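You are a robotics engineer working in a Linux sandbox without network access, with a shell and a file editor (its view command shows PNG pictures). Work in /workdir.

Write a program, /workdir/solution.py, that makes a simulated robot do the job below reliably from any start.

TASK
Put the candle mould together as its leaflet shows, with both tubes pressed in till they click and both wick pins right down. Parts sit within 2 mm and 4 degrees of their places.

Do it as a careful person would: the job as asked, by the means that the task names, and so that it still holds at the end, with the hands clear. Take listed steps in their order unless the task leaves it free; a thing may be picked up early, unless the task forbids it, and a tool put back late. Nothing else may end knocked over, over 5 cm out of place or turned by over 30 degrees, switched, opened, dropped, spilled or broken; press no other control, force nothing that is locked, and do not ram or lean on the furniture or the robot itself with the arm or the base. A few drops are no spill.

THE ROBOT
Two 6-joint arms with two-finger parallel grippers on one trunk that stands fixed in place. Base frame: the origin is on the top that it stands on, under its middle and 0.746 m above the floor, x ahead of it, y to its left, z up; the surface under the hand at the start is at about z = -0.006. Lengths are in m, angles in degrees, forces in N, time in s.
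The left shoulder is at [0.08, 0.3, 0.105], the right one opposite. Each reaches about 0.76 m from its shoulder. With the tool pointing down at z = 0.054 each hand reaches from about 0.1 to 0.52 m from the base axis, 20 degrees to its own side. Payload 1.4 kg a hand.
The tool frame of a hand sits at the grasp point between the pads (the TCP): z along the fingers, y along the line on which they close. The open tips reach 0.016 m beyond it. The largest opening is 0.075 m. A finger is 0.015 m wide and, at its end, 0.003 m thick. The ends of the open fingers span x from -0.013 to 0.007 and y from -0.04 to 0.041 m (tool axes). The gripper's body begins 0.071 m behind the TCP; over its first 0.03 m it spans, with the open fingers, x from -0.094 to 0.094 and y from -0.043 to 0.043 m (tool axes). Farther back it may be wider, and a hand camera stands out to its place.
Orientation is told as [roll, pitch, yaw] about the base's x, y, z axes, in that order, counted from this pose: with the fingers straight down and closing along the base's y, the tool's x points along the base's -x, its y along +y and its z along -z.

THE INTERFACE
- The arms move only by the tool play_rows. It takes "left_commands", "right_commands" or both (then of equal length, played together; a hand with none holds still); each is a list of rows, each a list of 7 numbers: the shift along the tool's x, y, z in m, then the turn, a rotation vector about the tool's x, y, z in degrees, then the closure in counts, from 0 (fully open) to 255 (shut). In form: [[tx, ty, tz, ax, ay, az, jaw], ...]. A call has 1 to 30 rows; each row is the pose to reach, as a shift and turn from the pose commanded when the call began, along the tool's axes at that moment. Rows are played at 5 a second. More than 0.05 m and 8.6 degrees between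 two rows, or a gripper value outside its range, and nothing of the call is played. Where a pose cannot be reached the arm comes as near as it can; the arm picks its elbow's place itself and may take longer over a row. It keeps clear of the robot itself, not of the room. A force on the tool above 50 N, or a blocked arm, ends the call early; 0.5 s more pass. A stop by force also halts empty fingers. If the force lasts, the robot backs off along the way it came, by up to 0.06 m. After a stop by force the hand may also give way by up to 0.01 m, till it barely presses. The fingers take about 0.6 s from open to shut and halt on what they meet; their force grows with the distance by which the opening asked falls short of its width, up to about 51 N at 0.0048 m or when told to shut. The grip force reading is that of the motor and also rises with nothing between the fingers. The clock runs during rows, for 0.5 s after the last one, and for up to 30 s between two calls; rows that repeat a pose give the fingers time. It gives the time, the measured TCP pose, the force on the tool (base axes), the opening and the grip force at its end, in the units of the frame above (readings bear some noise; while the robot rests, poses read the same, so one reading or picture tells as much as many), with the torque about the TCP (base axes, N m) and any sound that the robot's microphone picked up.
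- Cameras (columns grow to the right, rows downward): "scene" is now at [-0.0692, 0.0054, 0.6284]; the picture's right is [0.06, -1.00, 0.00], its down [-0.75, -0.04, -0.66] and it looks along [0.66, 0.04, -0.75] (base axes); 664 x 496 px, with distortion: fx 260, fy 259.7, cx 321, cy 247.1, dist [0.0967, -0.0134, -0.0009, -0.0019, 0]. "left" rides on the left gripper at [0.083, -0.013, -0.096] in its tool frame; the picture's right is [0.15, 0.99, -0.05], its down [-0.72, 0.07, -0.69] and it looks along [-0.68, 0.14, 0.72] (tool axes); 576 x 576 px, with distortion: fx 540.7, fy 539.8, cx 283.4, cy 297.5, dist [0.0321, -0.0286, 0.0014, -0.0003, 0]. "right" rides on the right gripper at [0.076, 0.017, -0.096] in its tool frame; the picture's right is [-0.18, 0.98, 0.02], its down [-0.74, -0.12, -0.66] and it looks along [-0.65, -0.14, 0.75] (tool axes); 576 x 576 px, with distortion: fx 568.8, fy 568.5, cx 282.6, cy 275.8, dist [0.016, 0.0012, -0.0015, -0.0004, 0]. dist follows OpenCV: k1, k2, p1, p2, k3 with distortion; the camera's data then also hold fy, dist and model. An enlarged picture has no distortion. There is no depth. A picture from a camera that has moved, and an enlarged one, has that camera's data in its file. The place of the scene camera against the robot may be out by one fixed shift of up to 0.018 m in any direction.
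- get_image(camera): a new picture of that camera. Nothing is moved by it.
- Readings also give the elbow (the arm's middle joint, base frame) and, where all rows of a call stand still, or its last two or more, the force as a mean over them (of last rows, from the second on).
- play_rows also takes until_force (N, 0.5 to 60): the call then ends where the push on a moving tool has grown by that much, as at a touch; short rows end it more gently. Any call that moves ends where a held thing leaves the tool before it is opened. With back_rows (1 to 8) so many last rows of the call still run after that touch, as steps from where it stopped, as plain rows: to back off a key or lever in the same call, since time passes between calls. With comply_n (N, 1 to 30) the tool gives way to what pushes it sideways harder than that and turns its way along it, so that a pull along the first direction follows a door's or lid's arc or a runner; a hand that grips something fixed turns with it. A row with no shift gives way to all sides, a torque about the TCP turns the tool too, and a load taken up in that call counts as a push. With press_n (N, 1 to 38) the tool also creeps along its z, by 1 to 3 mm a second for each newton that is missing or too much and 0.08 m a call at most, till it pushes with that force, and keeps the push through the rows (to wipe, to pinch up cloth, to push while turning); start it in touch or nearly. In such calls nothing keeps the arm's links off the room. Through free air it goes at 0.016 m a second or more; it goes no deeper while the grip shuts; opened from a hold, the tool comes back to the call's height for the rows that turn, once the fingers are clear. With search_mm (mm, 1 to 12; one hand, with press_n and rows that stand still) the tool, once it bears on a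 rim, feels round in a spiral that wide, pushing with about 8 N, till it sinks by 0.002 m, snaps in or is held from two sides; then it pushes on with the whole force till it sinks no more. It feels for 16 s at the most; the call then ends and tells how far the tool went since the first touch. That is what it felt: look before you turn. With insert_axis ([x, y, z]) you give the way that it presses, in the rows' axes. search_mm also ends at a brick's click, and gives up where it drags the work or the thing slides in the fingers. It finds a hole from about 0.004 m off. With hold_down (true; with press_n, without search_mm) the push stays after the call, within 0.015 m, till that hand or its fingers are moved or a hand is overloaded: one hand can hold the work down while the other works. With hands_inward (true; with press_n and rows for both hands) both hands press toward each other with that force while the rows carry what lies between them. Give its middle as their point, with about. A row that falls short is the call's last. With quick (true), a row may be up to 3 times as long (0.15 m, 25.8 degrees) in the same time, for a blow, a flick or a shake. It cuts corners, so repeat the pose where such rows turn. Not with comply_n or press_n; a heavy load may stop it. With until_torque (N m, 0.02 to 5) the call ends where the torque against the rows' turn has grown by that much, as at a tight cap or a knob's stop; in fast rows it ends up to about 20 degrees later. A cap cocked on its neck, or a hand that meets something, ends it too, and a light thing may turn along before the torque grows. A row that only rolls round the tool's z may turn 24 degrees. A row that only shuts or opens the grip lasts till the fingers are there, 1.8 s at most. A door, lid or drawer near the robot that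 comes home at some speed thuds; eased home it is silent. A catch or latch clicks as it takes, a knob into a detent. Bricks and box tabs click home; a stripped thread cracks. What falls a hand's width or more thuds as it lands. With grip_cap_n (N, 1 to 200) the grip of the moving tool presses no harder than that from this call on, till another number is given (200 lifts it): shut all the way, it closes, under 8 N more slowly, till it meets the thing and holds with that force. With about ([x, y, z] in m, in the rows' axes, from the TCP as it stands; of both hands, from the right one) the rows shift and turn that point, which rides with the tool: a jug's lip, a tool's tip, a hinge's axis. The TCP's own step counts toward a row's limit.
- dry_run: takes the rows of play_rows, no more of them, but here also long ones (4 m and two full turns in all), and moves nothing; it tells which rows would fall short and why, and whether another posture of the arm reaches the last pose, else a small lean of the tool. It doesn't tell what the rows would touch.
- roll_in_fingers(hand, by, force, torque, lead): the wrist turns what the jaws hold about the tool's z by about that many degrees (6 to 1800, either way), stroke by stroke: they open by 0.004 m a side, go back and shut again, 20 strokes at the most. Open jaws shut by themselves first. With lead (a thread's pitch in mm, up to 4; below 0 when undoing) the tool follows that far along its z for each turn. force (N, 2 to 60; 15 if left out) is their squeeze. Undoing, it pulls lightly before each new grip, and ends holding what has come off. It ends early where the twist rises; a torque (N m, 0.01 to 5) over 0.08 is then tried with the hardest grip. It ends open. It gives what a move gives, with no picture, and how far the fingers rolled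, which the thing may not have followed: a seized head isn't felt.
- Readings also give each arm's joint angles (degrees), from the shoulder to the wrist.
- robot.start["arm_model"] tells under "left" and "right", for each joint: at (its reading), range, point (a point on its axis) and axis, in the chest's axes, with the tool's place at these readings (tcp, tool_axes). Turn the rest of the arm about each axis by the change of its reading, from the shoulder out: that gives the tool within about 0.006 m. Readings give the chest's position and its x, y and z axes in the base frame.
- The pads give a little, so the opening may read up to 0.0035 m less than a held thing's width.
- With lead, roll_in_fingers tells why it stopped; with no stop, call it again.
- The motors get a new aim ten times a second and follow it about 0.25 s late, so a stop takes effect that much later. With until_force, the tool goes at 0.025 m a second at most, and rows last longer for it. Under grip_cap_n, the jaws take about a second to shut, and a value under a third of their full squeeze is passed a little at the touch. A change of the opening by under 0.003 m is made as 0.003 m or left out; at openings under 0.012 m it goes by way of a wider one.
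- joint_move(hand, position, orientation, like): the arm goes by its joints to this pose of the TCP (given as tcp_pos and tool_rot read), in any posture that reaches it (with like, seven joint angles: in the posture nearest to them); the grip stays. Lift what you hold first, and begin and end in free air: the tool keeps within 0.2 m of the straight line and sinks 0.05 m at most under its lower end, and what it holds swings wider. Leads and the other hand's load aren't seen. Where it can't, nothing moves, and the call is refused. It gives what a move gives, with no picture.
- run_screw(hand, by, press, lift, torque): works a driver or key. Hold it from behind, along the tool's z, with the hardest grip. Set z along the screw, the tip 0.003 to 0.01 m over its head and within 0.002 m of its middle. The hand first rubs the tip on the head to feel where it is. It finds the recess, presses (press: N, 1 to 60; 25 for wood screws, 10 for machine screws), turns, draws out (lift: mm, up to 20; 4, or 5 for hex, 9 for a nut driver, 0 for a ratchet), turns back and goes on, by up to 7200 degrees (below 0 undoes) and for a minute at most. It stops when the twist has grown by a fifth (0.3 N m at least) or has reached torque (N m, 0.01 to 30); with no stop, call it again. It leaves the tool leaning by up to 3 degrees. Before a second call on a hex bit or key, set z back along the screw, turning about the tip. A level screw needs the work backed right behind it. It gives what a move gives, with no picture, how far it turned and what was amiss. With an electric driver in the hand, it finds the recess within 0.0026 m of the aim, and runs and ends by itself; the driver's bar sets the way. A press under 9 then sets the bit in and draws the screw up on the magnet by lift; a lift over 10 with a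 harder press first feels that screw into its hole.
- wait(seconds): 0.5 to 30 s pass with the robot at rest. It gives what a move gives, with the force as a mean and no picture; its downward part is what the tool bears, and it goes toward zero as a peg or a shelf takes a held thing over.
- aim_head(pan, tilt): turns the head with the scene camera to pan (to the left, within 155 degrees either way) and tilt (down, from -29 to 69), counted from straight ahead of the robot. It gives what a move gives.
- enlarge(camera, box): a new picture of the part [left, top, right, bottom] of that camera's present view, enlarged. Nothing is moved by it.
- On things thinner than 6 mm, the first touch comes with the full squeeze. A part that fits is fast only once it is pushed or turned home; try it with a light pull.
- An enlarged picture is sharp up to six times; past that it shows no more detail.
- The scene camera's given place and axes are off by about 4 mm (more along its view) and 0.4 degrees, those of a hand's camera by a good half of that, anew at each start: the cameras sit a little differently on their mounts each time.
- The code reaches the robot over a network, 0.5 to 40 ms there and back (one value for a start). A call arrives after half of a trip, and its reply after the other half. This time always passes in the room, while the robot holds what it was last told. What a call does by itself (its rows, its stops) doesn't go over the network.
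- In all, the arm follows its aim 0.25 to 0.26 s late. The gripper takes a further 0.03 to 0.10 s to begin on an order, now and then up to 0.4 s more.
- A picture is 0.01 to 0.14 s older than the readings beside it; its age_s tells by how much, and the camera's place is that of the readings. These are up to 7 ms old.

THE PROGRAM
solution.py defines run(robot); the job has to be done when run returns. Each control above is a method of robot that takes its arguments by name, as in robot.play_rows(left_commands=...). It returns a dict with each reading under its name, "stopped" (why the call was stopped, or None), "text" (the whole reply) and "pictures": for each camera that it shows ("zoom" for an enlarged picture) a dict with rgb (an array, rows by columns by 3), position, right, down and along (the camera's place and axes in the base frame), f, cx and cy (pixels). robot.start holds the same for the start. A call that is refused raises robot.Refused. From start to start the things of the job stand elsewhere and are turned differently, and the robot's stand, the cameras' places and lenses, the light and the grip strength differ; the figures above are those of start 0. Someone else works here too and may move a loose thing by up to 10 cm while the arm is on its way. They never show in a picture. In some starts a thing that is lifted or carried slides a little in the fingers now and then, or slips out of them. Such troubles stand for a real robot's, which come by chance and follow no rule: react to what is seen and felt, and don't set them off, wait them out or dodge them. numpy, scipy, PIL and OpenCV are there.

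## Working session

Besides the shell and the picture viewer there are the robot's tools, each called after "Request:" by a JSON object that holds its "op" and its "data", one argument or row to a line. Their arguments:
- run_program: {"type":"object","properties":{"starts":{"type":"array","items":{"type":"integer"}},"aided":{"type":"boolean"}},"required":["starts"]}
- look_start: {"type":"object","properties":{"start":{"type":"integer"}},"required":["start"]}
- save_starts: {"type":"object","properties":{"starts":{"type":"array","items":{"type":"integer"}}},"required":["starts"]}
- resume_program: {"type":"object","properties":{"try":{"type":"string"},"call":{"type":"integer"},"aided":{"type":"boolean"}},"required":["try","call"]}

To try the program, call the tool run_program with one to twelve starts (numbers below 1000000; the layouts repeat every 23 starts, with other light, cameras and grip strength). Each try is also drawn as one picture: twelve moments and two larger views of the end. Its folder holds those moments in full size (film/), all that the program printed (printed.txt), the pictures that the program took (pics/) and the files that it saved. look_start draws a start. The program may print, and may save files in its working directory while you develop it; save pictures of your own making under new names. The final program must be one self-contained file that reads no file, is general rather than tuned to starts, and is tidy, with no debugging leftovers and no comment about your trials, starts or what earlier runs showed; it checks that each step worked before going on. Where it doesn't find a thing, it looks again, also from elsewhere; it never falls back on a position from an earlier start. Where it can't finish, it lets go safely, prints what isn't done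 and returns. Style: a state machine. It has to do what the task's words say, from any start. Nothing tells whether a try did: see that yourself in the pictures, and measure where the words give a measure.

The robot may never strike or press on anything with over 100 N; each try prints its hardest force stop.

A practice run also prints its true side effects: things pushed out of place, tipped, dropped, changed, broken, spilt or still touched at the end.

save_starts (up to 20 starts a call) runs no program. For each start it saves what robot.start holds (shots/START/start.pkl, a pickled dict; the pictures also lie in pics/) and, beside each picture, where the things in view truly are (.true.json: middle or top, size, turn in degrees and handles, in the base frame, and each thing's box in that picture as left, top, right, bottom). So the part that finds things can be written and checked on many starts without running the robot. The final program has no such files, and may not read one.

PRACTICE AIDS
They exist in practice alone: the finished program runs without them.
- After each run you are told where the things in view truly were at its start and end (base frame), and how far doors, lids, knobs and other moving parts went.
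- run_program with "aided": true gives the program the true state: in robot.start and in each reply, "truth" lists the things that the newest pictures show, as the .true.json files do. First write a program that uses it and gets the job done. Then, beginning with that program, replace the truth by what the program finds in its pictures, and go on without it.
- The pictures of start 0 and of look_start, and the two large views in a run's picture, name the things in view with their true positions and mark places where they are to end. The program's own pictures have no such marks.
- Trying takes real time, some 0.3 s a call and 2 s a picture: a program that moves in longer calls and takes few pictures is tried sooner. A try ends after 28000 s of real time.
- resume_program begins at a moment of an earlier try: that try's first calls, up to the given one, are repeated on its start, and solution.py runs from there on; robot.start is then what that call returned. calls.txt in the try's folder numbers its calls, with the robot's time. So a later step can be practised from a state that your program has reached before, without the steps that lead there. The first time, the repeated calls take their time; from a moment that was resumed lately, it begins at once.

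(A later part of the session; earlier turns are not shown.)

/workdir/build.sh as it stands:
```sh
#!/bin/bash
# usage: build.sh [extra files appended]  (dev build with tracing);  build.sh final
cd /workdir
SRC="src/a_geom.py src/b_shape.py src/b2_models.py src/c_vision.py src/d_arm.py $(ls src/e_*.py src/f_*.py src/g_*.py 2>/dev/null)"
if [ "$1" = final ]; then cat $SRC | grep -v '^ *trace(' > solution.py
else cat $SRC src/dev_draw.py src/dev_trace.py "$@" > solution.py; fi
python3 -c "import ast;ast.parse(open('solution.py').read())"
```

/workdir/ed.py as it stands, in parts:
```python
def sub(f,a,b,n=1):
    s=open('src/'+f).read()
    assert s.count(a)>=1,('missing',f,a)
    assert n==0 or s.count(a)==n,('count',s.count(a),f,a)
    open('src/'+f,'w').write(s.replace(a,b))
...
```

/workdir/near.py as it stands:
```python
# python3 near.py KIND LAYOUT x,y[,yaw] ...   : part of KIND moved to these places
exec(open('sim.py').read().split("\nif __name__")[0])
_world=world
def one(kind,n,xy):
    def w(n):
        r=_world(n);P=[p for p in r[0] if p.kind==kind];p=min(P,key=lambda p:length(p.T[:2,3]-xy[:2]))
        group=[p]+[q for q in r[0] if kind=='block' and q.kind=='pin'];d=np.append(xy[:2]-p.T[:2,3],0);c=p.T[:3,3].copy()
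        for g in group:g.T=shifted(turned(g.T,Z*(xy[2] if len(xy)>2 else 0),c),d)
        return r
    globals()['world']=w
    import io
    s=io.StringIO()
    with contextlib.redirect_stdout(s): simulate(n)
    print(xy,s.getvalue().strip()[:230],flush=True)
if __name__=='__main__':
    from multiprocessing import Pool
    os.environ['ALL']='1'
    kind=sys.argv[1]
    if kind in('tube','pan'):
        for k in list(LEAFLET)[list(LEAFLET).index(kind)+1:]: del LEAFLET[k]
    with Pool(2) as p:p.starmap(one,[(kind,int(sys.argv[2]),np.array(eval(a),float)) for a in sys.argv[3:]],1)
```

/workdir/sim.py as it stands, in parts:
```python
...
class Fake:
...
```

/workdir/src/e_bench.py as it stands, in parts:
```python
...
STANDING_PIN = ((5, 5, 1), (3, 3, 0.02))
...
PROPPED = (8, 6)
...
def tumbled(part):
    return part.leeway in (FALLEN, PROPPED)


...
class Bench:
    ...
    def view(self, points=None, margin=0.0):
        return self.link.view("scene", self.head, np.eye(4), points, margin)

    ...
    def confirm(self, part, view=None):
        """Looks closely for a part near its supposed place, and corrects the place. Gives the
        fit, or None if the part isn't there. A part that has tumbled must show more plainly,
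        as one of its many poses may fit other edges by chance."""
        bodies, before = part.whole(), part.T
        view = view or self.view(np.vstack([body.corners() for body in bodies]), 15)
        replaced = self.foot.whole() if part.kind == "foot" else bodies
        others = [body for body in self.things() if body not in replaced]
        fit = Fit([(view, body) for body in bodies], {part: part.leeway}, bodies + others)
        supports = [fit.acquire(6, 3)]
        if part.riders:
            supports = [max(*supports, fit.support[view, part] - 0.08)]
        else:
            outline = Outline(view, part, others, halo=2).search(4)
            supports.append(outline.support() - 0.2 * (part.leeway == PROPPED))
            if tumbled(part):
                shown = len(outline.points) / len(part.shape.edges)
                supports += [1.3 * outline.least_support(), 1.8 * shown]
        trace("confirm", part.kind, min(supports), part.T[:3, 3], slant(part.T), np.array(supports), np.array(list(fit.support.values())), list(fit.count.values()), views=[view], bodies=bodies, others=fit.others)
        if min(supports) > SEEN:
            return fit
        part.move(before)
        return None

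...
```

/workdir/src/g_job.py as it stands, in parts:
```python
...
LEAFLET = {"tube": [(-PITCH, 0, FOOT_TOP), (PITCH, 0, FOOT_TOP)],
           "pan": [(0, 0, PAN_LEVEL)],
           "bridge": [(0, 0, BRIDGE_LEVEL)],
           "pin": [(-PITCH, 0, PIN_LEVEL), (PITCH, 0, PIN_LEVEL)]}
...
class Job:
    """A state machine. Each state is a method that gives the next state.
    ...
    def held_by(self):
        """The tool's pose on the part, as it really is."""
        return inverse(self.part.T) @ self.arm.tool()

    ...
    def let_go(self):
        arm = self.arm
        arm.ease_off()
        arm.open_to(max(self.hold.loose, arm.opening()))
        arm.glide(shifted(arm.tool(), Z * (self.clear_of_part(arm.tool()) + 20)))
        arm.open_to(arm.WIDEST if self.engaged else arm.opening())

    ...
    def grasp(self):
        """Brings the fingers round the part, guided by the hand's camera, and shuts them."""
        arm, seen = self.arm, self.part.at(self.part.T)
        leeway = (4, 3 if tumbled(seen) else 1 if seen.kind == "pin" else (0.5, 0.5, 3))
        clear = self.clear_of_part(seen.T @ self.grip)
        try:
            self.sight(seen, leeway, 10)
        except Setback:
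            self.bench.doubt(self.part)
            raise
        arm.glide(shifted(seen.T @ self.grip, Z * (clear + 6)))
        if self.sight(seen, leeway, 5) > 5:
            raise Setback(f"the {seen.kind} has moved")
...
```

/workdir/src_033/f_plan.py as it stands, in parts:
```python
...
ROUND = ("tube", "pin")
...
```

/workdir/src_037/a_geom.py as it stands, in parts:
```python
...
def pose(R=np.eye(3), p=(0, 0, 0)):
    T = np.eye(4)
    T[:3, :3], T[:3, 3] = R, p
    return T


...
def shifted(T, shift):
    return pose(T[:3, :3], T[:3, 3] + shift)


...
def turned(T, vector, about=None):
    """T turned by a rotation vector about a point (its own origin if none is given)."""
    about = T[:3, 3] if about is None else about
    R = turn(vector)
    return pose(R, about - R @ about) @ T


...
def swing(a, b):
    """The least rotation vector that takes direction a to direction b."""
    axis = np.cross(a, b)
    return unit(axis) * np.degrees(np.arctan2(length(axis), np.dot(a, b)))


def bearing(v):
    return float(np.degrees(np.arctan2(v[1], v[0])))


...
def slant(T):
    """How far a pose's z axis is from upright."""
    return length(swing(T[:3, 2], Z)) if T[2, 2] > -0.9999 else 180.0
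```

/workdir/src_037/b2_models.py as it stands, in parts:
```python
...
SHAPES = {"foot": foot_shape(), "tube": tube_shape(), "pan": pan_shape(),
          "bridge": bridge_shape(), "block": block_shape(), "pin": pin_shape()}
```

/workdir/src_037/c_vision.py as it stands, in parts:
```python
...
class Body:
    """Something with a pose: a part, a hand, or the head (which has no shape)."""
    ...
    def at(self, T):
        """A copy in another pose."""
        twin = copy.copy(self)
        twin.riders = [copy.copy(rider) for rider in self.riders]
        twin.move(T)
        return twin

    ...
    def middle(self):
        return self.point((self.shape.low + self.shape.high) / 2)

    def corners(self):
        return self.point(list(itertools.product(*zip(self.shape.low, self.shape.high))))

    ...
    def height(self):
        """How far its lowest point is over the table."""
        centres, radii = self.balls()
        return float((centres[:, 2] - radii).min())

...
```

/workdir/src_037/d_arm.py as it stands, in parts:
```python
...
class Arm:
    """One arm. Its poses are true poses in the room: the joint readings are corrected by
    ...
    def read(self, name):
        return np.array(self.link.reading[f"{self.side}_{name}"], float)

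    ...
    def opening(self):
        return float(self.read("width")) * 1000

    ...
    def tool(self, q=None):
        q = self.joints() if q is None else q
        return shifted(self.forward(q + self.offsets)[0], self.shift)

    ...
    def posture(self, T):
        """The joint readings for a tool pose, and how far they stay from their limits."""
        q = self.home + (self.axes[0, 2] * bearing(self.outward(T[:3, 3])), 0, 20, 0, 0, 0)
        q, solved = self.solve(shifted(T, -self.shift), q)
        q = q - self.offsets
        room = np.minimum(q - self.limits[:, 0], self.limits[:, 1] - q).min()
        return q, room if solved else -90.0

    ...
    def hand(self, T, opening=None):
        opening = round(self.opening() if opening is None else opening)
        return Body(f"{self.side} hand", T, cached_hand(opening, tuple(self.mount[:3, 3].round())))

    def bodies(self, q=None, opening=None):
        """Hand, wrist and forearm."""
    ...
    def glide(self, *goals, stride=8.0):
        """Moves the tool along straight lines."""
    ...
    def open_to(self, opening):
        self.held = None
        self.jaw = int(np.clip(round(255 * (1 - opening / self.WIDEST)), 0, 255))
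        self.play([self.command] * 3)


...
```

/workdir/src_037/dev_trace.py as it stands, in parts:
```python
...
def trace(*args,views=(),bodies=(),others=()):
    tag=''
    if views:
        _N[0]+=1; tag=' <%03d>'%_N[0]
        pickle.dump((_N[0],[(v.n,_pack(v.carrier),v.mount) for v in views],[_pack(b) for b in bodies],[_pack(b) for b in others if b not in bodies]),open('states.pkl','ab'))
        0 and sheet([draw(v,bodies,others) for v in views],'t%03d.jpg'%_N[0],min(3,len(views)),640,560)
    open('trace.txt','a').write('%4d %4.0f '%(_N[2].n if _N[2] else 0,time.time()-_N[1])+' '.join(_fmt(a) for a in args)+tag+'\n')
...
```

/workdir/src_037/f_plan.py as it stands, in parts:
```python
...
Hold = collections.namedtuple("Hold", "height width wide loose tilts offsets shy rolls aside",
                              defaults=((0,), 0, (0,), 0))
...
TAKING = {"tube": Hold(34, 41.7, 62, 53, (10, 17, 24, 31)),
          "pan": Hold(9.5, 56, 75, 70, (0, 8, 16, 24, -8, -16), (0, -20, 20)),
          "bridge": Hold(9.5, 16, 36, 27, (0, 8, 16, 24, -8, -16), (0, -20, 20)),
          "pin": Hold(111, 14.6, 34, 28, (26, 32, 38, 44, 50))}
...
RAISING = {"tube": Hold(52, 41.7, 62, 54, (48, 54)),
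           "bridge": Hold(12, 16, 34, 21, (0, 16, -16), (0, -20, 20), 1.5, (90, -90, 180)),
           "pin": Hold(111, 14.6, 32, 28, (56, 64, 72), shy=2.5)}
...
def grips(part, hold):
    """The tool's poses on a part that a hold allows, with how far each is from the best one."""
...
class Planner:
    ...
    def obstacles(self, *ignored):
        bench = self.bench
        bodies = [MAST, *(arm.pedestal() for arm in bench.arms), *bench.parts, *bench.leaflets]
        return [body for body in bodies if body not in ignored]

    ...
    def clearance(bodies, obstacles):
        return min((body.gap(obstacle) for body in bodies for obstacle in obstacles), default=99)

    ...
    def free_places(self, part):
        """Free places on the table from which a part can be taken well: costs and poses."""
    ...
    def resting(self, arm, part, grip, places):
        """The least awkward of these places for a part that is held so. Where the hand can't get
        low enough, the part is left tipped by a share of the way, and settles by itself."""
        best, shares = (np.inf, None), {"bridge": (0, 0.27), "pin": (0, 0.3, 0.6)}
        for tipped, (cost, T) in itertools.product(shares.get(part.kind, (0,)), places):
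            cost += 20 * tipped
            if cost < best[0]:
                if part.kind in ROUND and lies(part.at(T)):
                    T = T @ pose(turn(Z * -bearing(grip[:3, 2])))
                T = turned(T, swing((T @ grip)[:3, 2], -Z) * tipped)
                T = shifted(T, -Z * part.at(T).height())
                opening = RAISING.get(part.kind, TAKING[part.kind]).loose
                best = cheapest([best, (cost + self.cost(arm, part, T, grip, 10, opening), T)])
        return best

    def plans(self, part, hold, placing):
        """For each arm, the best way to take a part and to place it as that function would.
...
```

```bash
cd /workdir && python3 - <<'E'
from ed import *
sub('e_bench.py','0.2 * (part.leeway == PROPPED)','0.24 * (part.leeway == PROPPED)')
E
export OMP_NUM_THREADS=1; (timeout 280 python3 near.py bridge 17 60,113 70,60 100,190 100,30 90,150,-30 ; timeout 280 python3 near.py tube 15 100,80 100,170 110,20 125,215 70,110 )
```

```text
[ 60. 113.] 17 0  ok 50s 1460  tuL c2.5 t10 tuL c3.3 t10 paL c4.1 t0 brL c7.8 t16 [left arm has no clear way] piR c4.1 t32 piL c4.3 t26
[70. 60.] 17 0  ok 50s 1420  tuL c2.5 t10 tuL c3.3 t10 paL c4.1 t0 brL c11.2 t16 piR c4.1 t32 piL c4.3 t26
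[100. 190.] 17 0  ok 48s 1465  tuL c2.5 t10 tuL c3.3 t10 paL c4.1 t0 brL c6.1 t0 piR c4.1 t32 piL c4.3 t26
[100.  30.] 17 0  ok 48s 1424  tuL c2.5 t10 tuL c3.3 t10 paL c4.1 t0 brL c7.3 t16 piR c4.1 t32 piL c4.3 t26
[ 90. 150. -30.] 17 0  ok 48s 1462  tuL c2.5 t10 tuL c3.3 t10 paL c4.1 t0 brL c5.6 t0 piR c4.1 t32 piL c4.3 t26
[100. 170.] 15 0  ok 14s 466  tuL c2.5 t10 tuL c3.5 t10
[100.  80.] 15 0  ok 16s 470  tuL c2.5 t10 tuL c3.5 t10
[125. 215.] 15 0  ok 12s 503  tuL c2.5 t10 tuR c7.0 t31
[110.  20.] 15 0  ok 16s 461  tuL c2.5 t10 tuL c3.4 t10
[ 70. 110.] 15 0  ok 15s 484  tuL c2.5 t10 tuL c4.0 t10
```

```bash
cd /workdir && for r in 017 019 020 021 022 023 029 030 033 034 035; do for f in $(grep -l "!! .*held thing left" runs/$r*/trace.txt 2>/dev/null); do grep -n "!! .*held thing" $f | while IFS=: read n rest; do p=$(head -$n $f | tail -3 | grep -c DROP); [ $p = 0 ] && echo "$(dirname $f | cut -c6-) $(head -$n $f | grep chosen | tail -1 | awk '{print $4}') $(head -$n $f | grep == | tail -1 | awk '{print $4}')"; done; done; done | tr '\n' ';'; echo; sed -n '/chosen bridge_/,$p' runs/035_start5/trace.txt | grep -E "chosen|off |gripped|rest |SETB|sight" | cut -c1-100 | head -70
```

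```text
017_start10 pan lift;020_start1 tube lift;020_start1 tube carry;020_start1 tube carry;021_start0 pan carry;021_start1 tube carry;022_start6 pan lift;023_start207 tube carry;023_start207 tube_ set_down;029_start303 tube carry;029_start307 tube carry;030_start313 pan carry;030_start319 bridge carry;030_start320 tube lift;030_start320 tube carry;030_start323 tube carry;033_start303 pan carry;035_start1 pan carry;035_start13 pan carry;035_start13 pan lift;035_start5 bridge_ divert;035_start8 pan carry;
 319  664 chosen bridge_ left 15.10 90.00 [0 0 96.50] [-4.13 10.78 11.63]
 323  677 sight 0.84 0 [3.54 2.92] <118>
 325  679 sight 0.80 0 [1.63 3.25] <119>
 327  682 sight 0.75 0 [5.42 4.47] <120>
 327  682    off [3.14 0.06 4.62] [-4.29  1.13 -1.26]
 329  686 sight 0.76 0 [3.06 3.61] <121>
 329  686    off [1.6  0.62 6.6 ] [-4.92  2.09 -0.79]
 331  688 sight 0.79 0 [5.80 4.24] <122>
 331  688    off [-3.23  1.84 10.77] [-5.08  2.14 -1.14]
 331  688 SETBACK the left hand doesn't get to the bridge
 343  719 chosen bridge_ left 16.11 90.00 [0 0 96.50] [-4.13 10.78 11.63]
 347  732 sight 0.86 0 [3.91 3.25] <128>
 349  734 sight 0.81 0 [1.92 2.92] <129>
 351  738 sight 0.73 0 [5.01 4.21] <130>
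 351  738    off [-5.65 -0.65  1.51] [-4.07  0.19 -1.24]
 353  740 sight 0.78 0 [4.44 4.04] <131>
 353  740    off [-4.09  0.26  5.53] [-4.44 -0.1  -1.15]
 355  743 sight 0.77 0 [5.03 4.21] <132>
 355  743    off [-8.31  1.43  9.51] [-4.86  0.39 -1.09]
 355  743 SETBACK the left hand doesn't get to the bridge
 368  769 chosen bridge_ right 16.64 90.00 [0 0 96.50] [-2.21 11.33 11.63]
 372  783 sight 0.75 0 [2.47 1.08] <138>
 374  785 sight 0.72 0 [2.47 0.40] <139>
 376  787 sight 0.71 0 [1.86 0.33] <140>
 376  787    off [-1.68  0.84  0.22] [-0.09 -0.28 -0.35]
 378  789 sight 0.74 0 [0.29 0.05] <141>
 378  789    off [-0.72  0.1  -0.33] [0.31 0.09 0.12]
 379  790    gripped 11.30 15.51 53.6
 381  793 sight 0.71 0 [0.70 0.48] <142>
 382  796 rest 13.36 [495.18 192.93  10.94] 24.26
 385  818 sight 0.68 0 [1.23 1.88] <143>
 404  864 chosen bridge_ left 14.05 90.00 [0 0 96.50] [ 4.13 10.78 11.63]
 407  872 sight 0.87 0 [0.87 3.69] <152>
 409  874 sight 0.85 0 [2.86 3.03] <153>
 411  877 sight 0.82 0 [2.98 4.77] <154>
 411  877    off [-2.15 -0.16  1.52] [-4.41 -0.26 -1.06]
 413  879 sight 0.81 0 [3.01 1.72] <155>
 413  879    off [-3.99  0.51  2.94] [-4.35  0.18 -1.45]
 415  882 sight 0.81 0 [0.79 0.57] <156>
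 415  882    off [-4.08  0.57  3.26] [-4.46 -0.14 -1.35]
 417  884 sight 0.81 0 [0.46 0.18] <157>
 417  884    off [-3.93  0.57  3.17] [-4.52 -0.43 -1.34]
 419  886 sight 0.81 0 [0.39 0.22] <158>
 419  886    off [-4.18  0.56  3.24] [-4.5  -0.27 -1.29]
 421  888 sight 0.81 0 [1.06 0.30] <159>
 421  888    off [-4.7   0.57  3.22] [-4.59 -0.85 -1.13]
 423  891    gripped 11.30 15.51 53.1
 425  896 sight 0.83 0 [3.43 1.33] <160>
 426  899 rest 11.41 [389.99 198.6   11.14] 25.40
 429  919 sight 0.80 0 [3.53 3.51] <161>
 456  959 chosen bridge_ left 12.25 90.00 [0 0 96.50] [ 1.   11.5  11.63]
 459  967 sight 0.85 0 [1.58 1.21] <176>
 461  969 sight 0.82 0 [1.11 0.18] <177>
 463  972 sight 0.79 0 [0.79 0.28] <178>
 463  972    off [-0.92  2.76  2.07] [-0.02  0.21  0.11]
 465  974 sight 0.79 0 [0.19 0.10] <179>
 465  974    off [0.13 2.14 1.8 ] [ 0.04  0.39 -0.1 ]
 467  975 sight 0.79 0 [0.93 0.15] <180>
 467  975    off [ 1.74  0.68 -0.08] [0.76 0.84 0.71]
 469  978 sight 0.80 0 [0.48 0.18] <181>
 469  978    off [ 1.51  0.55 -0.12] [0.8  0.8  0.43]
 470  979    gripped 10.90 15.51 53.3
 472  982 sight 0.78 0 [0.45 0.37] <182>
 473  987 rest 11.10 [271.91 174.95   3.53] 24.17
 474  992 SETBACK the left arm was stopped: stopped in row 7 (left hand): the held thing left the to
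 493 1028 chosen bridge_ left 14.55 90.00 [0 0 96.50] [ 1.   11.5  11.63]
 497 1041 sight 0.85 0 [2.14 3.28] <197>
 499 1043 sight 0.82 0 [0.97 3.81] <198>
 501 1046 sight 0.76 0 [1.44 4.49] <199>
 501 1046    off [-0.14 -0.58  2.54] [-4.84 -0.32 -0.29]
```

```bash
cd /workdir && python3 - <<'E'
from ed import *
sub('g_job.py','''        leeway = (4, 3 if tumbled(seen) else 1 if seen.kind == "pin" else (0.5, 0.5, 3))
''','''        leeway = (4, {PROPPED: 3, STANDING_PIN: 1}.get(seen.leeway, (0.5, 0.5, 3)))
''')
E
cat > src/dev_side.py <<'E'


for _k in ('tube','pan','pin'): del LEAFLET[_k]
_carry=Job.carry
def _carry2(self):
    if self.hold is not TAKING['bridge']: return _carry(self)
    self.n=getattr(self,'n',0)+1; self.setbacks=0
    if self.n>2: return self.give_up
    arm=self.arm; p=self.part
    for s in(1,-1):
        T=turned(self.rest,self.rest[:3,0]*52*s); T=shifted(T,Z*(6-p.at(T).height()))@self.held_by()
        if arm.posture(T)[1]>1 and self.planner.clearance(arm.bodies(arm.posture(T)[0]),self.planner.obstacles(p)+self.bench.boards)>5: break
    else: return self.give_up
    arm.glide(T); arm.open_to(50); arm.glide(arm.tool()@pose(p=-Z*50)); self.let_go()
    trace("SETBACK","LAID"); self.bench.parts.remove(p)
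    return self.survey
_carry2.__name__='carry'
Job.carry=_carry2
_sd=Job.set_down
def _sd2(self):
    arm=self.arm; pts=self.part.at(self.rest).corners()
    def play(poses):
        Arm.play(arm,poses); self.k+=1
        if self.k<5:
            cv2.imwrite('sd_%04d.png'%self.link.n,arm.view(self.part.at(self.rest).middle()[None],45).rgb[...,::-1]); trace('SD',arm.read('ft_force'),arm.bodies()[0].height(),arm.opening())
    self.k=0; arm.play=play
    try: return _sd(self)
    finally: del arm.play
_sd2.__name__='set_down'
Job.set_down=_sd2
Job.PATIENCE=3
E
./build.sh src/dev_side.py
```

```text
(no output)
```

Request:
{"op": "run_program", "data": {
  "starts": [5,10,16]
}}

```text
start 5: the program ran to its end; ended at 146 s after 83 calls; force stops 0; side effects: none; picture: runs/038_start5/film.png
truly, at the start (base frame, m): candle mould foot middle [0.27, 0.039, 0.012], turned -115.0 degrees; copper pouring pan middle [0.475, 0.189, 0.01], turned -83.0 degrees; wooden wick bridge middle [0.222, -0.083, 0.008], turned -10.0 degrees; wick pin middle [0.429, 0.037, 0.063], turned -77.0 degrees; wick pin middle [0.44, -0.006, 0.063], turned -77.0 degrees; tin mould tube middle [0.263, 0.172, 0.038], turned -51.0 degrees; tin mould tube middle [0.376, 0.195, 0.038], turned -116.0 degrees; blue steel anchor middle [0.411, -0.336, 0.034], turned -96.0 degrees; escape wheel middle [0.42, -0.251, 0.034], turned -96.0 degrees; small wheel middle [0.33, -0.329, 0.034], turned -96.0 degrees; minute wheel middle [0.339, -0.241, 0.034], turned -96.0 degrees; peg board middle [0.324, -0.284, 0.013], turned -96.0 degrees; great wheel middle [0.244, -0.276, 0.034], turned -96.0 degrees; clock back plate middle [0.26, -0.5, 0.059], turned -79.0 degrees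; clockwork leaflet middle [0.565, -0.515, 0.13], turned -96.0 degrees; wick pin block middle [0.435, 0.016, 0.018], turned 13.0 degrees
truly, at the end (base frame, m): candle mould foot middle [0.27, 0.039, 0.012], turned -115.0 degrees; copper pouring pan middle [0.475, 0.189, 0.01], turned -83.0 degrees; wooden wick bridge middle [0.243, -0.085, 0.008], turned 0.0 degrees; wick pin middle [0.429, 0.037, 0.063], turned -77.0 degrees; wick pin middle [0.44, -0.006, 0.063], turned -77.0 degrees; tin mould tube middle [0.263, 0.172, 0.038], turned -51.0 degrees; tin mould tube middle [0.376, 0.195, 0.038], turned -116.0 degrees; clock back plate middle [0.26, -0.5, 0.059], turned -79.0 degrees; small wheel middle [0.33, -0.329, 0.034], turned -96.0 degrees; great wheel middle [0.244, -0.276, 0.034], turned -96.0 degrees; blue steel anchor middle [0.411, -0.336, 0.034], turned -96.0 degrees; peg board middle [0.324, -0.284, 0.013], turned -96.0 degrees; minute wheel middle [0.339, -0.241, 0.034], turned -96.0 degrees; clock dial middle [0.332, -0.658, 0.004], turned -107.0 degrees; escape wheel middle [0.42, -0.251, 0.034], turned -96.0 degrees; clockwork leaflet middle [0.565, -0.515, 0.13], turned -96.0 degrees
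Not done: 1 of 1 bridge seats still to fill.

start 10: the program ran to its end; ended at 172 s after 97 calls; force stops 0; side effects: none; picture: runs/038_start10/film.png
truly, at the start (base frame, m): candle mould foot middle [0.25, 0.136, 0.007], turned -87.0 degrees; copper pouring pan middle [0.419, 0.243, 0.005], turned -75.0 degrees; wooden wick bridge middle [0.3, -0.054, 0.002], turned 2.0 degrees; wick pin middle [0.426, 0.12, 0.063], turned -103.0 degrees; wick pin middle [0.414, 0.068, 0.063], turned -103.0 degrees; tin mould tube middle [0.227, 0.267, 0.036], turned -91.0 degrees; tin mould tube middle [0.305, 0.297, 0.036], turned -56.0 degrees; blue steel anchor middle [0.389, -0.295, 0.029], turned -96.0 degrees; escape wheel middle [0.398, -0.2, 0.032], turned -96.0 degrees; small wheel middle [0.298, -0.288, 0.032], turned -96.0 degrees; minute wheel middle [0.308, -0.189, 0.032], turned -96.0 degrees; peg board middle [0.29, -0.237, 0.009], turned -96.0 degrees; clockwork leaflet middle [0.532, -0.468, 0.131], turned -96.0 degrees; wick pin block middle [0.42, 0.096, 0.014], turned -13.0 degrees; great wheel middle [0.2, -0.228, 0.032], turned -96.0 degrees; clock back plate middle [0.237, -0.438, 0.048], turned -93.0 degrees
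truly, at the end (base frame, m): candle mould foot middle [0.25, 0.136, 0.007], turned -87.0 degrees; copper pouring pan middle [0.419, 0.243, 0.005], turned -75.0 degrees; wooden wick bridge middle [0.301, -0.054, 0.002], turned 0.0 degrees; wick pin middle [0.426, 0.12, 0.063], turned -103.0 degrees; wick pin middle [0.414, 0.068, 0.063], turned -103.0 degrees; tin mould tube middle [0.227, 0.267, 0.036], turned -91.0 degrees; tin mould tube middle [0.305, 0.297, 0.036], turned -56.0 degrees; clock back plate middle [0.237, -0.438, 0.048], turned -93.0 degrees; small wheel middle [0.298, -0.288, 0.032], turned -96.0 degrees; blue steel anchor middle [0.389, -0.295, 0.029], turned -96.0 degrees; clock dial middle [0.297, -0.634, -0.001], turned -88.0 degrees; great wheel middle [0.2, -0.228, 0.032], turned -96.0 degrees; clockwork leaflet middle [0.532, -0.468, 0.131], turned -96.0 degrees; peg board middle [0.29, -0.237, 0.009], turned -96.0 degrees; minute wheel middle [0.308, -0.189, 0.032], turned -96.0 degrees; escape wheel middle [0.398, -0.2, 0.032], turned -96.0 degrees
Setback in lift: the tube isn't where it was
Not done: 1 of 1 bridge seats still to fill.

start 16: the program ran to its end; ended at 175 s after 99 calls; force stops 0; side effects: none; picture: runs/038_start16/film.png
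truly, at the start (base frame, m): candle mould foot middle [0.283, 0.099, 0.009], turned -73.0 degrees; copper pouring pan middle [0.467, 0.265, 0.007], turned -110.0 degrees; wooden wick bridge middle [0.282, -0.041, 0.005], turned -36.0 degrees; wick pin middle [0.442, 0.069, 0.062], turned -108.0 degrees; wick pin middle [0.425, 0.024, 0.062], turned -113.0 degrees; tin mould tube middle [0.267, 0.244, 0.037], turned -139.0 degrees; tin mould tube middle [0.217, 0.35, 0.037], turned -73.0 degrees; blue steel anchor middle [0.392, -0.274, 0.031], turned -95.0 degrees; small wheel middle [0.311, -0.269, 0.031], turned -95.0 degrees; escape wheel middle [0.4, -0.189, 0.031], turned -95.0 degrees; minute wheel middle [0.319, -0.181, 0.031], turned -95.0 degrees; peg board middle [0.304, -0.224, 0.011], turned -95.0 degrees; clockwork leaflet middle [0.549, -0.451, 0.122], turned -95.0 degrees; great wheel middle [0.224, -0.217, 0.031], turned -95.0 degrees; clock back plate middle [0.24, -0.417, 0.052], turned -92.0 degrees; wick pin block middle [0.434, 0.045, 0.016], turned -23.0 degrees
truly, at the end (base frame, m): candle mould foot middle [0.283, 0.099, 0.009], turned -73.0 degrees; copper pouring pan middle [0.467, 0.265, 0.007], turned -110.0 degrees; wooden wick bridge middle [0.285, -0.039, 0.005], turned 0.0 degrees; wick pin middle [0.442, 0.069, 0.062], turned -108.0 degrees; wick pin middle [0.425, 0.024, 0.062], turned -113.0 degrees; tin mould tube middle [0.267, 0.244, 0.037], turned -139.0 degrees; tin mould tube middle [0.217, 0.35, 0.037], turned -73.0 degrees; clock back plate middle [0.24, -0.417, 0.052], turned -92.0 degrees; small wheel middle [0.311, -0.269, 0.031], turned -95.0 degrees; clock dial middle [0.301, -0.632, 0.002], turned -87.0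 degrees; blue steel anchor middle [0.392, -0.274, 0.031], turned -95.0 degrees; great wheel middle [0.224, -0.217, 0.031], turned -95.0 degrees; clockwork leaflet middle [0.549, -0.451, 0.122], turned -95.0 degrees; peg board middle [0.304, -0.224, 0.011], turned -95.0 degrees; minute wheel middle [0.319, -0.181, 0.031], turned -95.0 degrees; clock front plate middle [0.283, -0.764, 0.016], turned -95.0 degrees
Setback in lift: the pan isn't where it was
Not done: 1 of 1 bridge seats still to fill.
```

```bash
cd /workdir && grep -h "glance" runs/038_start1[06]/trace.txt | awk '$5<0.6' | head; grep -h glance runs/03[47]*/trace.txt | awk '$5<0.45 && $6>50' | head; python3 - <<'E'
s=open('src/dev_side.py').read()
a=s.index("    for s in(1,-1):");b=s.index("    arm.glide(T);")
s=s[:a]+'''    for h,yaw,s in itertools.product((6,15,30),(0,30,-30,60,-60,90),(48,-48)):
        T=turned(self.rest,Z*yaw); T=turned(T,T[:3,0]*s); T=shifted(T,Z*(h-p.at(T).height())); P=p.at(T); T=T@self.held_by()
        if arm.posture(T)[1]>1 and self.planner.clearance(arm.bodies(arm.posture(T)[0],40)+[P],self.planner.obstacles(p)+self.bench.boards)>3: break
    else: return self.give_up
'''+s[b:].replace("open_to(50)","open_to(40)").replace("-Z*50","-Z*30")
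open('src/dev_side.py','w').write(s)
E
./build.sh src/dev_side.py
```

```text
  64  138       glance tube 0.15 210
  67  148       glance pan 0.16 247
```

Request:
{"op": "run_program", "data": {
  "starts": [17,20]
}}

```text
start 17: the program ran to its end; ended at 287 s after 169 calls; force stops 0; side effects: none; picture: runs/039_start17/film.png
truly, at the start (base frame, m): candle mould foot middle [0.303, 0.093, 0.006], turned -116.0 degrees; copper pouring pan middle [0.391, 0.237, 0.004], turned -57.0 degrees; wooden wick bridge middle [0.154, 0.113, 0.002], turned 18.0 degrees; wick pin middle [0.412, 0.051, 0.056], turned -91.0 degrees; wick pin middle [0.413, 0.008, 0.056], turned -91.0 degrees; tin mould tube middle [0.262, 0.214, 0.032], turned -71.0 degrees; tin mould tube middle [0.254, 0.343, 0.032], turned -143.0 degrees; blue steel anchor middle [0.405, -0.273, 0.03], turned -93.0 degrees; small wheel middle [0.32, -0.271, 0.031], turned -93.0 degrees; escape wheel middle [0.41, -0.183, 0.031], turned -93.0 degrees; peg board middle [0.31, -0.223, 0.009], turned -93.0 degrees; minute wheel middle [0.325, -0.177, 0.031], turned -93.0 degrees; great wheel middle [0.226, -0.219, 0.031], turned -93.0 degrees; clockwork leaflet middle [0.564, -0.441, 0.12], turned -93.0 degrees; clock back plate middle [0.286, -0.447, 0.058], turned -83.0 degrees; candle mould leaflet middle [0.572, 0.11, 0.12], turned -93.0 degrees
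truly, at the end (base frame, m): candle mould foot middle [0.303, 0.093, 0.006], turned -116.0 degrees; copper pouring pan middle [0.391, 0.237, 0.004], turned -57.0 degrees; wooden wick bridge middle [0.159, 0.115, 0.002], turned -60.0 degrees; wick pin middle [0.412, 0.051, 0.056], turned -91.0 degrees; wick pin middle [0.413, 0.008, 0.056], turned -91.0 degrees; tin mould tube middle [0.262, 0.214, 0.032], turned -71.0 degrees; tin mould tube middle [0.254, 0.343, 0.032], turned -143.0 degrees; clock back plate middle [0.286, -0.447, 0.058], turned -83.0 degrees; small wheel middle [0.32, -0.271, 0.031], turned -93.0 degrees; clock dial middle [0.372, -0.637, 0.0], turned -84.0 degrees; blue steel anchor middle [0.405, -0.273, 0.03], turned -93.0 degrees; great wheel middle [0.226, -0.219, 0.031], turned -93.0 degrees; peg board middle [0.31, -0.223, 0.009], turned -93.0 degrees; clockwork leaflet middle [0.564, -0.441, 0.12], turned -93.0 degrees; minute wheel middle [0.325, -0.177, 0.031], turned -93.0 degrees; escape wheel middle [0.41, -0.183, 0.031], turned -93.0 degrees
Setback in grasp: the left hand doesn't see the bridge
Not done: 1 of 1 bridge seats still to fill.

start 20: the program ran to its end; ended at 434 s after 250 calls; force stops 0; side effects: none; picture: runs/039_start20/film.png
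truly, at the start (base frame, m): candle mould foot middle [0.345, 0.043, 0.01], turned -97.0 degrees; copper pouring pan middle [0.437, 0.207, 0.008], turned -116.0 degrees; wooden wick bridge middle [0.177, -0.035, 0.006], turned 33.0 degrees; wick pin middle [0.47, 0.111, 0.059], turned -107.0 degrees; wick pin middle [0.456, 0.066, 0.059], turned -107.0 degrees; tin mould tube middle [0.341, 0.197, 0.036], turned -82.0 degrees; tin mould tube middle [0.271, 0.167, 0.036], turned -87.0 degrees; blue steel anchor middle [0.424, -0.299, 0.034], turned -95.0 degrees; small wheel middle [0.335, -0.293, 0.036], turned -95.0 degrees; escape wheel middle [0.433, -0.206, 0.036], turned -95.0 degrees; minute wheel middle [0.344, -0.196, 0.036], turned -95.0 degrees; peg board middle [0.327, -0.244, 0.014], turned -95.0 degrees; great wheel middle [0.239, -0.236, 0.036], turned -95.0 degrees; clock back plate middle [0.276, -0.448, 0.054], turned -86.0 degrees; wick pin block middle [0.465, 0.09, 0.017], turned -17.0 degrees; clockwork leaflet middle [0.572, -0.471, 0.138], turned -95.0 degrees
truly, at the end (base frame, m): candle mould foot middle [0.345, 0.043, 0.01], turned -97.0 degrees; copper pouring pan middle [0.437, 0.207, 0.008], turned -116.0 degrees; wooden wick bridge middle [0.192, -0.059, 0.005], turned 2.0 degrees; wick pin middle [0.47, 0.111, 0.059], turned -107.0 degrees; wick pin middle [0.456, 0.066, 0.059], turned -107.0 degrees; tin mould tube middle [0.341, 0.197, 0.036], turned -82.0 degrees; tin mould tube middle [0.271, 0.167, 0.036], turned -87.0 degrees; clock back plate middle [0.276, -0.448, 0.054], turned -86.0 degrees; small wheel middle [0.335, -0.293, 0.036], turned -95.0 degrees; great wheel middle [0.239, -0.236, 0.036], turned -95.0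 degrees; clock dial middle [0.313, -0.635, 0.003], turned -104.0 degrees; blue steel anchor middle [0.424, -0.299, 0.034], turned -95.0 degrees; peg board middle [0.327, -0.244, 0.014], turned -95.0 degrees; minute wheel middle [0.344, -0.196, 0.036], turned -95.0 degrees; clockwork leaflet middle [0.572, -0.471, 0.138], turned -95.0 degrees; escape wheel middle [0.433, -0.206, 0.036], turned -95.0 degrees
Not done: 1 of 1 bridge seats still to fill.
```

```bash
cd /workdir && for s in 17 20; do echo == $s; grep -E "chosen|rest |SETB|SD|confirm bridge 0.[789]" runs/039_start$s/trace.txt | cut -c1-75; done; ls runs/039_start20/ | grep sd_ | tr '\n' ' '
```

```text
== 17
  13   23 confirm bridge 0.94 [146.28 115.12  -0.  ] 0.00 [0.94 0.94] [0.94
  55  118 confirm bridge 0.94 [143.94 111.89   0.  ] 0.00 [0.94 0.94] [0.94
  57  123 chosen bridge left 4.14 0.00 [0 0 96.50] [ 1.    0.   18.92]
  76  160 SETBACK LAID
  88  175 confirm bridge 0.95 [144.82 108.55   0.  ] 0.00 [0.95 0.95] [0.95
  88  178 chosen bridge left 4.66 0.00 [0 0 96.50] [-1.    0.   18.92]
  92  192 SETBACK the left hand doesn't see the bridge
 109  215 confirm bridge 0.89 [120.38 171.49   0.  ] 0.00 [0.89 0.89] [0.89
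 109  219 chosen bridge left 4.20 0.00 [0 0 96.50] [ 1.    0.   18.92]
 128  264 SETBACK LAID
 139  277 confirm bridge 0.90 [116.26 160.     0.  ] 0.00 [0.9 0.9] [0.9] [
 139  281 chosen bridge left 3.50 0.00 [0 0 96.50] [-1.    0.   18.92]
 150  302 rest 2.17 [146.28 115.12   0.  ] 0.00
 154  319 SD [ 0.8 -1.3  6.3] 16.11 14.60
 156  321 SD [0.2 0.1 0. ] 9.36 27.50
 158  323 SD [-0.6  0.3  0. ] 27.86 27.50
 160  325 SD [0.1 0.  0.9] 27.94 27.50
== 20
  13   24 confirm bridge 0.92 [180.49 -28.75  -0.  ] 0.00 [0.92 0.92] [0.92
  51  116 confirm bridge 0.91 [177.68 -30.71  -0.03] 0.01 [0.91 0.91] [0.91
  53  121 chosen bridge right 3.30 16.00 [0 0 96.50] [-1.8   0.   18.68]
  73  160 SETBACK LAID
  88  183 confirm bridge 0.73 [165.4  -21.36   6.91] 89.83 [0.75 0.75 0.73 
  88  187 chosen bridge_ left 14.53 90.00 [0 0 96.50] [ -2.21 -11.33  11.11
 102  215 rest 11.98 [180.49 -28.75  10.36] 24.24
 106  239 SD [0.3 0.6 1.3] 15.74 10.50
 108  241 SD [-0.5 -1.2  1.1] 7.75 20.50
 110  243 SD [ 1.2 -0.4 -0.7] 20.66 20.50
 112  245 SD [ 0.1 -0.2  1.3] 23.28 20.50
 131  275 confirm bridge 0.77 [187.06 -39.87   7.26] 89.72 [0.77 0.77 0.81 
 131  288 chosen bridge_ left 14.22 90.00 [0 0 96.50] [ 4.13 10.78 11.11]
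 143  318 rest 24.19 [190.78 -36.17   7.41] 90.00
 147  334 SD [0.1 0.6 3.2] 6.31 10.50
 149  336 SD [-0.2  0.4  0. ] 4.50 20.50
 151  338 SD [-0.2  0.  -1.1] 21.66 20.50
 153  340 SD [ 0.8 -1.6  0.5] 21.37 20.50
 171  364 confirm bridge 0.70 [192.24 -35.23   8.2 ] 84.40 [0.78 0.78 0.7  
 171  381 chosen bridge_ left 14.08 90.00 [0 0 96.50] [ 4.13 10.78 11.11]
 185  416 rest 24.17 [190.78 -36.17   7.41] 90.00
 189  430 SD [ 1.3 -1.4  1.5] 7.55 10.90
 191  432 SD [0.7 0.3 0.6] 3.64 20.80
 193  434 SD [-0.6  0.  -0.4] 19.53 20.80
 195  436 SD [-0.5  1.2  0.5] 19.84 20.80
 213  481 chosen bridge_ left 14.29 90.00 [0 0 96.50] [-2.21 11.33 11.11]
 229  520 rest 11.45 [190.78 -47.28  10.77] 24.40
 233  545 SD [-0.2 -0.7  1.8] 16.07 10.50
 235  547 SD [-0.2  0.3  1. ] 8.73 20.50
 237  550 SD [-0.7 -0.5 -1.2] 17.89 20.50
 239  551 SD [ 0.4 -0.7  0.8] 17.69 20.50
sd_0105.png sd_0107.png sd_0109.png sd_0111.png sd_0146.png sd_0148.png sd_0150.png sd_0152.png sd_0188.png sd_0190.png sd_0192.png sd_0194.png sd_0232.png sd_0234.png sd_0236.png sd_0238.png 
```

```bash
cd /workdir && python3 - <<'E'
import cv2,numpy as np
r=[[cv2.resize(cv2.imread(f'runs/039_start20/sd_{n:04d}.png'),(330,330)) for n in range(a,a+7,2)] for a in(105,232)]
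cv2.imwrite('v/a.jpg',np.vstack([np.hstack(x) for x in r]))
E
```

```text
(no output)
```

View /workdir/v/a.jpg

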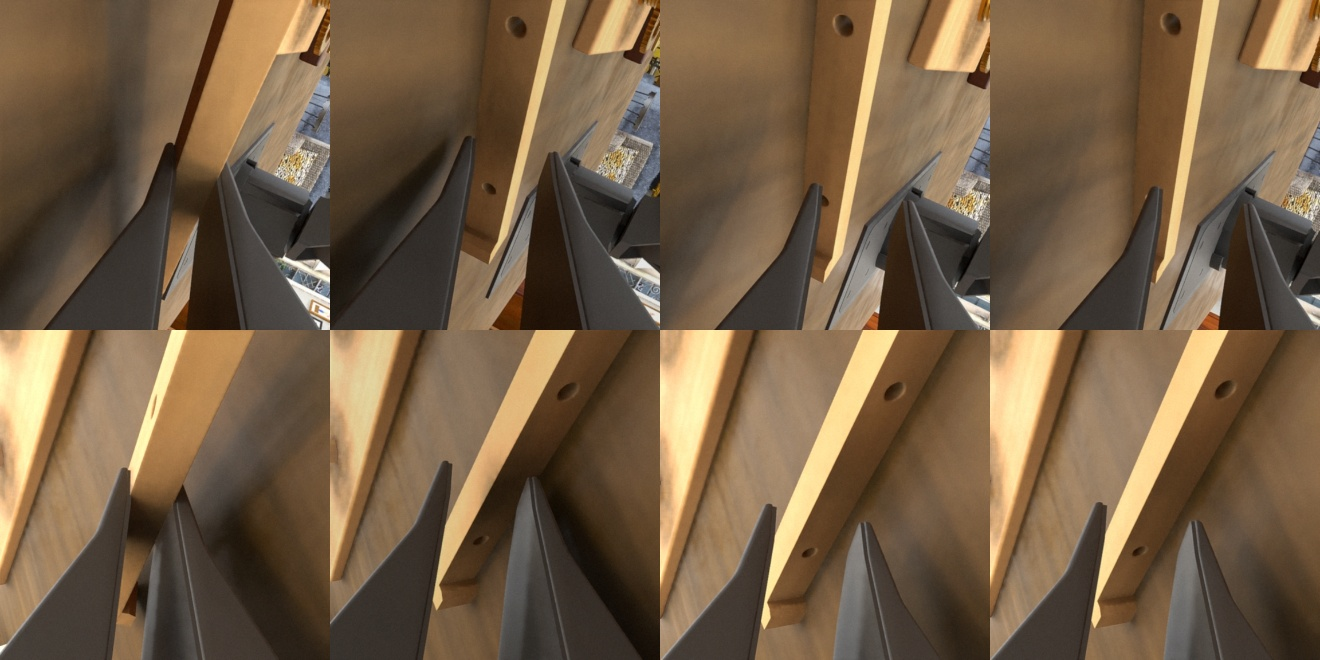

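```bash
cd /workdir && python3 - <<'E'
from ed import *
sub('f_plan.py','''                T = turned(T, swing((T @ grip)[:3, 2], -Z) * tipped)
''','''                tip = swing((T @ grip)[:3, 2], -Z) * tipped
                T = turned(T, tip if part.kind in ROUND else T[:3, 0] * (tip @ T[:3, 0]))
''')
sub('f_plan.py','Hold(12, 16, 34, 21, (0, 16, -16), (0, -20, 20), 1.5,','Hold(12, 16, 34, 17, (0, 16, -16), (0, -20, 20), 2,')
E
./build.sh src/dev_side.py; export OMP_NUM_THREADS=1; timeout 500 python3 fall.py bridge 0 7 | cut -c1-200
```

```text
0 0 (345,-18) 165 FAIL 3s 36  [ridge can be taken] []
1 0 (284,-50) 138 FAIL 7s 36  [ridge can be taken] []
2 0 (286,17) -32 FAIL 3s 36  [ridge can be taken] []
4 0 (301,-101) -165 FAIL 7s 36  [ridge can be taken] []
3 0 (240,-52) -141 ok 19s 453  br_L c13.0 t90 [rest 24] brL c4.6 t8
5 0 (320,-50) 111 ok 15s 526  br_L c14.1 t90 [rest 24] brL c5.1 t0
6 0 (277,-35) -30 FAIL 4s 36  [ridge can be taken] []
7 0 (234,2) 65 FAIL 6s 36  [ridge can be taken] []
```

Request:
{"op": "run_program", "data": {
  "starts": [20]
}}

```text
start 20: the program ran to its end; ended at 422 s after 236 calls; force stops 0; side effects: none; picture: runs/040_start20/film.png
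truly, at the start (base frame, m): candle mould foot middle [0.345, 0.043, 0.01], turned -97.0 degrees; copper pouring pan middle [0.437, 0.207, 0.008], turned -116.0 degrees; wooden wick bridge middle [0.177, -0.035, 0.006], turned 33.0 degrees; wick pin middle [0.47, 0.111, 0.059], turned -107.0 degrees; wick pin middle [0.456, 0.066, 0.059], turned -107.0 degrees; tin mould tube middle [0.341, 0.197, 0.036], turned -82.0 degrees; tin mould tube middle [0.271, 0.167, 0.036], turned -87.0 degrees; blue steel anchor middle [0.424, -0.299, 0.034], turned -95.0 degrees; small wheel middle [0.335, -0.293, 0.036], turned -95.0 degrees; escape wheel middle [0.433, -0.206, 0.036], turned -95.0 degrees; minute wheel middle [0.344, -0.196, 0.036], turned -95.0 degrees; peg board middle [0.327, -0.244, 0.014], turned -95.0 degrees; great wheel middle [0.239, -0.236, 0.036], turned -95.0 degrees; clock back plate middle [0.276, -0.448, 0.054], turned -86.0 degrees; wick pin block middle [0.465, 0.09, 0.017], turned -17.0 degrees; clockwork leaflet middle [0.572, -0.471, 0.138], turned -95.0 degrees
truly, at the end (base frame, m): candle mould foot middle [0.345, 0.043, 0.01], turned -97.0 degrees; copper pouring pan middle [0.437, 0.207, 0.008], turned -116.0 degrees; wooden wick bridge middle [0.192, -0.025, 0.006], turned 90.0 degrees; wick pin middle [0.47, 0.111, 0.059], turned -107.0 degrees; wick pin middle [0.456, 0.066, 0.059], turned -107.0 degrees; tin mould tube middle [0.341, 0.197, 0.036], turned -82.0 degrees; tin mould tube middle [0.271, 0.167, 0.036], turned -87.0 degrees; clock back plate middle [0.276, -0.448, 0.054], turned -86.0 degrees; small wheel middle [0.335, -0.293, 0.036], turned -95.0 degrees; great wheel middle [0.239, -0.236, 0.036], turned -95.0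 degrees; clock dial middle [0.313, -0.635, 0.003], turned -104.0 degrees; blue steel anchor middle [0.424, -0.299, 0.034], turned -95.0 degrees; peg board middle [0.327, -0.244, 0.014], turned -95.0 degrees; minute wheel middle [0.344, -0.196, 0.036], turned -95.0 degrees; clockwork leaflet middle [0.572, -0.471, 0.138], turned -95.0 degrees; escape wheel middle [0.433, -0.206, 0.036], turned -95.0 degrees
Not done: 1 of 1 bridge seats still to fill.
```

```bash
cd /workdir && grep -E "chosen|rest |SETB|SD|confirm bridge 0.[789]" runs/040_start20/trace.txt | cut -c1-70 | tail -n +4; cat > t_side.py <<'E'
exec(open('sim.py').read().split("\nif __name")[0])
job=Job(Fake(0));arm=job.arms[0]
for size in(.93,1.05):
  part=Body('bridge',np.eye(4),SHAPES['bridge'],size)
  for shy in(1.5,2,3):
   for loose in(17,21):
    h=RAISING['bridge']._replace(shy=shy,offsets=(0,),rolls=(90,));o=[]
    for _,g in grips(part,h):
      for tipped in(.27,.32):
        T=np.eye(4);tip=swing(g[:3,2],-Z)*tipped;T=turned(T,X*(tip@X));T=shifted(T,-Z*part.at(T).height())
        o.append(round(arm.hand(T@g,loose).height(),1))
    print(size,shy,loose,o)
E
python3 t_side.py
```

```text
  73  173 SETBACK LAID
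  87  195 confirm bridge 0.76 [181.7  -32.02   7.54] 89.61 [0.78 0.77 
  87  199 chosen bridge_ left 14.06 90.00 [0 0 96.50] [  1.   -12.    
  99  223 rest 12.11 [189.03 -35.92   3.05] 24.28
 104  246 SD [-0.1  0.2  2.6] 9.07 10.50
 106  248 SD [ 0.  -0.9  1.1] 4.38 16.70
 108  251 SD [ 0.9 -0.6 -1.1] 15.33 16.70
 110  253 SD [ 0.  -0.6 -0.2] 16.16 16.70
 127  276 confirm bridge 0.86 [190.92 -35.83  -0.01] 0.00 [0.86 0.87] 
 127  280 chosen bridge left 3.56 8.00 [0 0 96.50] [-0.4   0.   18.85]
 146  317 SETBACK LAID
 161  339 confirm bridge 0.83 [190.56 -31.71   7.  ] 93.04 [0.83 0.83 
 161  362 chosen bridge_ left 14.90 90.00 [0 0 96.50] [-1.   12.   11.
 175  396 rest 12.09 [190.92 -35.83   3.03] 24.13
 180  424 SD [-1.5  1.4  1.1] 9.88 10.50
 182  426 SD [-0.3  0.5  1.1] 4.56 17.40
 184  429 SD [ 0.  -1.3 -1.1] 15.85 17.40
 186  431 SD [-0.2 -0.4 -0.6] 16.87 17.40
 202  451 confirm bridge 0.81 [196.04 -36.7   -0.  ] 0.01 [0.81 0.81] 
 202  455 chosen bridge left 5.13 8.00 [0 0 96.50] [-19.6    0.    18.
 214  476 rest 2.05 [190.45 -23.42   0.  ] 0.00
 218  490 SD [0.4 0.1 1.4] 8.36 13.90
 220  492 SD [0.2 1.  0.6] 6.09 27.00
 222  495 SD [ 0.5  0.3 -0.3] 23.10 27.00
 224  496 SD [ 0.2 -0.4  0.6] 24.00 27.00
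0.93 1.5 17 [1.3, 1.6, 1.6, 2.1, -5.9, -0.8]
0.93 1.5 21 [-0.5, -0.2, -0.3, 0.3, -5.9, -1.4]
0.93 2 17 [1.5, 1.8, 1.8, 2.3, -5.7, -0.6]
0.93 2 21 [-0.3, 0.1, -0.1, 0.5, -5.7, -1.1]
0.93 3 17 [1.9, 2.3, 2.1, 2.7, -5.3, -0.1]
0.93 3 21 [0.1, 0.6, 0.3, 1.0, -5.3, -0.7]
1.05 1.5 17 [3.0, 3.3, 3.3, 3.8, -4.2, 0.9]
1.05 1.5 21 [1.2, 1.6, 1.4, 2.0, -4.2, 0.4]
1.05 2 17 [3.2, 3.6, 3.5, 4.0, -4.0, 1.1]
1.05 2 21 [1.4, 1.8, 1.6, 2.2, -4.0, 0.6]
1.05 3 17 [3.6, 4.0, 3.8, 4.5, -3.6, 1.6]
1.05 3 21 [1.8, 2.3, 2.0, 2.7, -3.6, 1.0]
```

```bash
cd /workdir && cat fall.py | cut -c1-200; cat > t_fall.py <<'E'
exec(open('fall.py').read().split("\nif __name")[0])
_r=Planner.removals
def rem(self,part):
    P=self.free_places(part);h=RAISING['bridge']
    print('places',[(round(c),T[:2,3].round().tolist(),round(slant(T)),round(bearing(T[:3,0]))) for c,T in P][:30])
    print('take',[round(p.cost,1) for p in self.plans(part,h,lambda *a:(0,None))],part.T[:3,3],slant(part.T),[s[:2].round().tolist() for s in self.bench.spots],file=sys.stderr)
    print(len(P),file=sys.stderr)
    raise SystemExit
Planner.removals=rem
E
```

```text
# python3 fall.py KIND FIRST LAST [seed0 seed1]: one fallen part, the rest before it is built
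import sys
ARGS=sys.argv[1:]
src=open('sim.py').read().split("if __name__=='__main__':\n    from multi")[0]
src=src.replace("    if seed:\n","    if 0:\n").replace("    def sight(part","""    fl=first_look
    def first_look2():
        nonlocal note
        fl();order=[(k,p) for k,ps in LEAFLET.items() for p in ps];i=[k for k,p in order].index(KIND)+(KIND in ROUND)
        if KIND in ROUND and rng.random()<.5:order[i-1],order[i]=order[i],order[i-1]
        for k,pl in order[:i]:
            p=[p for p in b.loose() if p.kind==k][0];p.T=job.seat(pl);job.seated[pl]=p;b.foot.riders.append(p)
        p=[p for p in b.loose() if p.kind==KIND][0];c=flat(p.middle())
        while 1:
            T=rests(KIND,p.size,fallen)[rng.integers(len(rests(KIND,p.size,fallen)))].T
            p.T=shifted(T,c+flat(rng.normal(size=3))*SPREAD+(flat(b.foot.middle())-c)*rng.uniform(0,.5))
            if p.middle()[0]>110 and length(flat(p.middle())-(80,300,0))>90 and all(p.gap(o)>0 and length(p.middle()-o.middle())>30 for o in parts+leaf+clutter if o is not p):break
        note='(%d,%d) %d'%(*p.middle()[:2],bearing(p.T[:3,2]))
        und=job.undone;job.undone=lambda:[u for u in und() if u[0]==KIND]
    b.first_look=first_look2;b.doubt=lambda p:None
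    def sight(part""")
KIND=ARGS[0];SPREAD=55
exec(src)
if __name__=='__main__':
    from multiprocessing import Pool
    a=[int(x) for x in ARGS[1:]];seeds=range(a[2],a[-1]+1) if len(a)>2 else [0]
    jobs=[(n,s) for s in seeds for n in range(a[0],a[1]+1)]
    if len(jobs)==1:simulate(*jobs[0])
    else:
        with Pool(2) as p:p.starmap(simulate,jobs,1)
```

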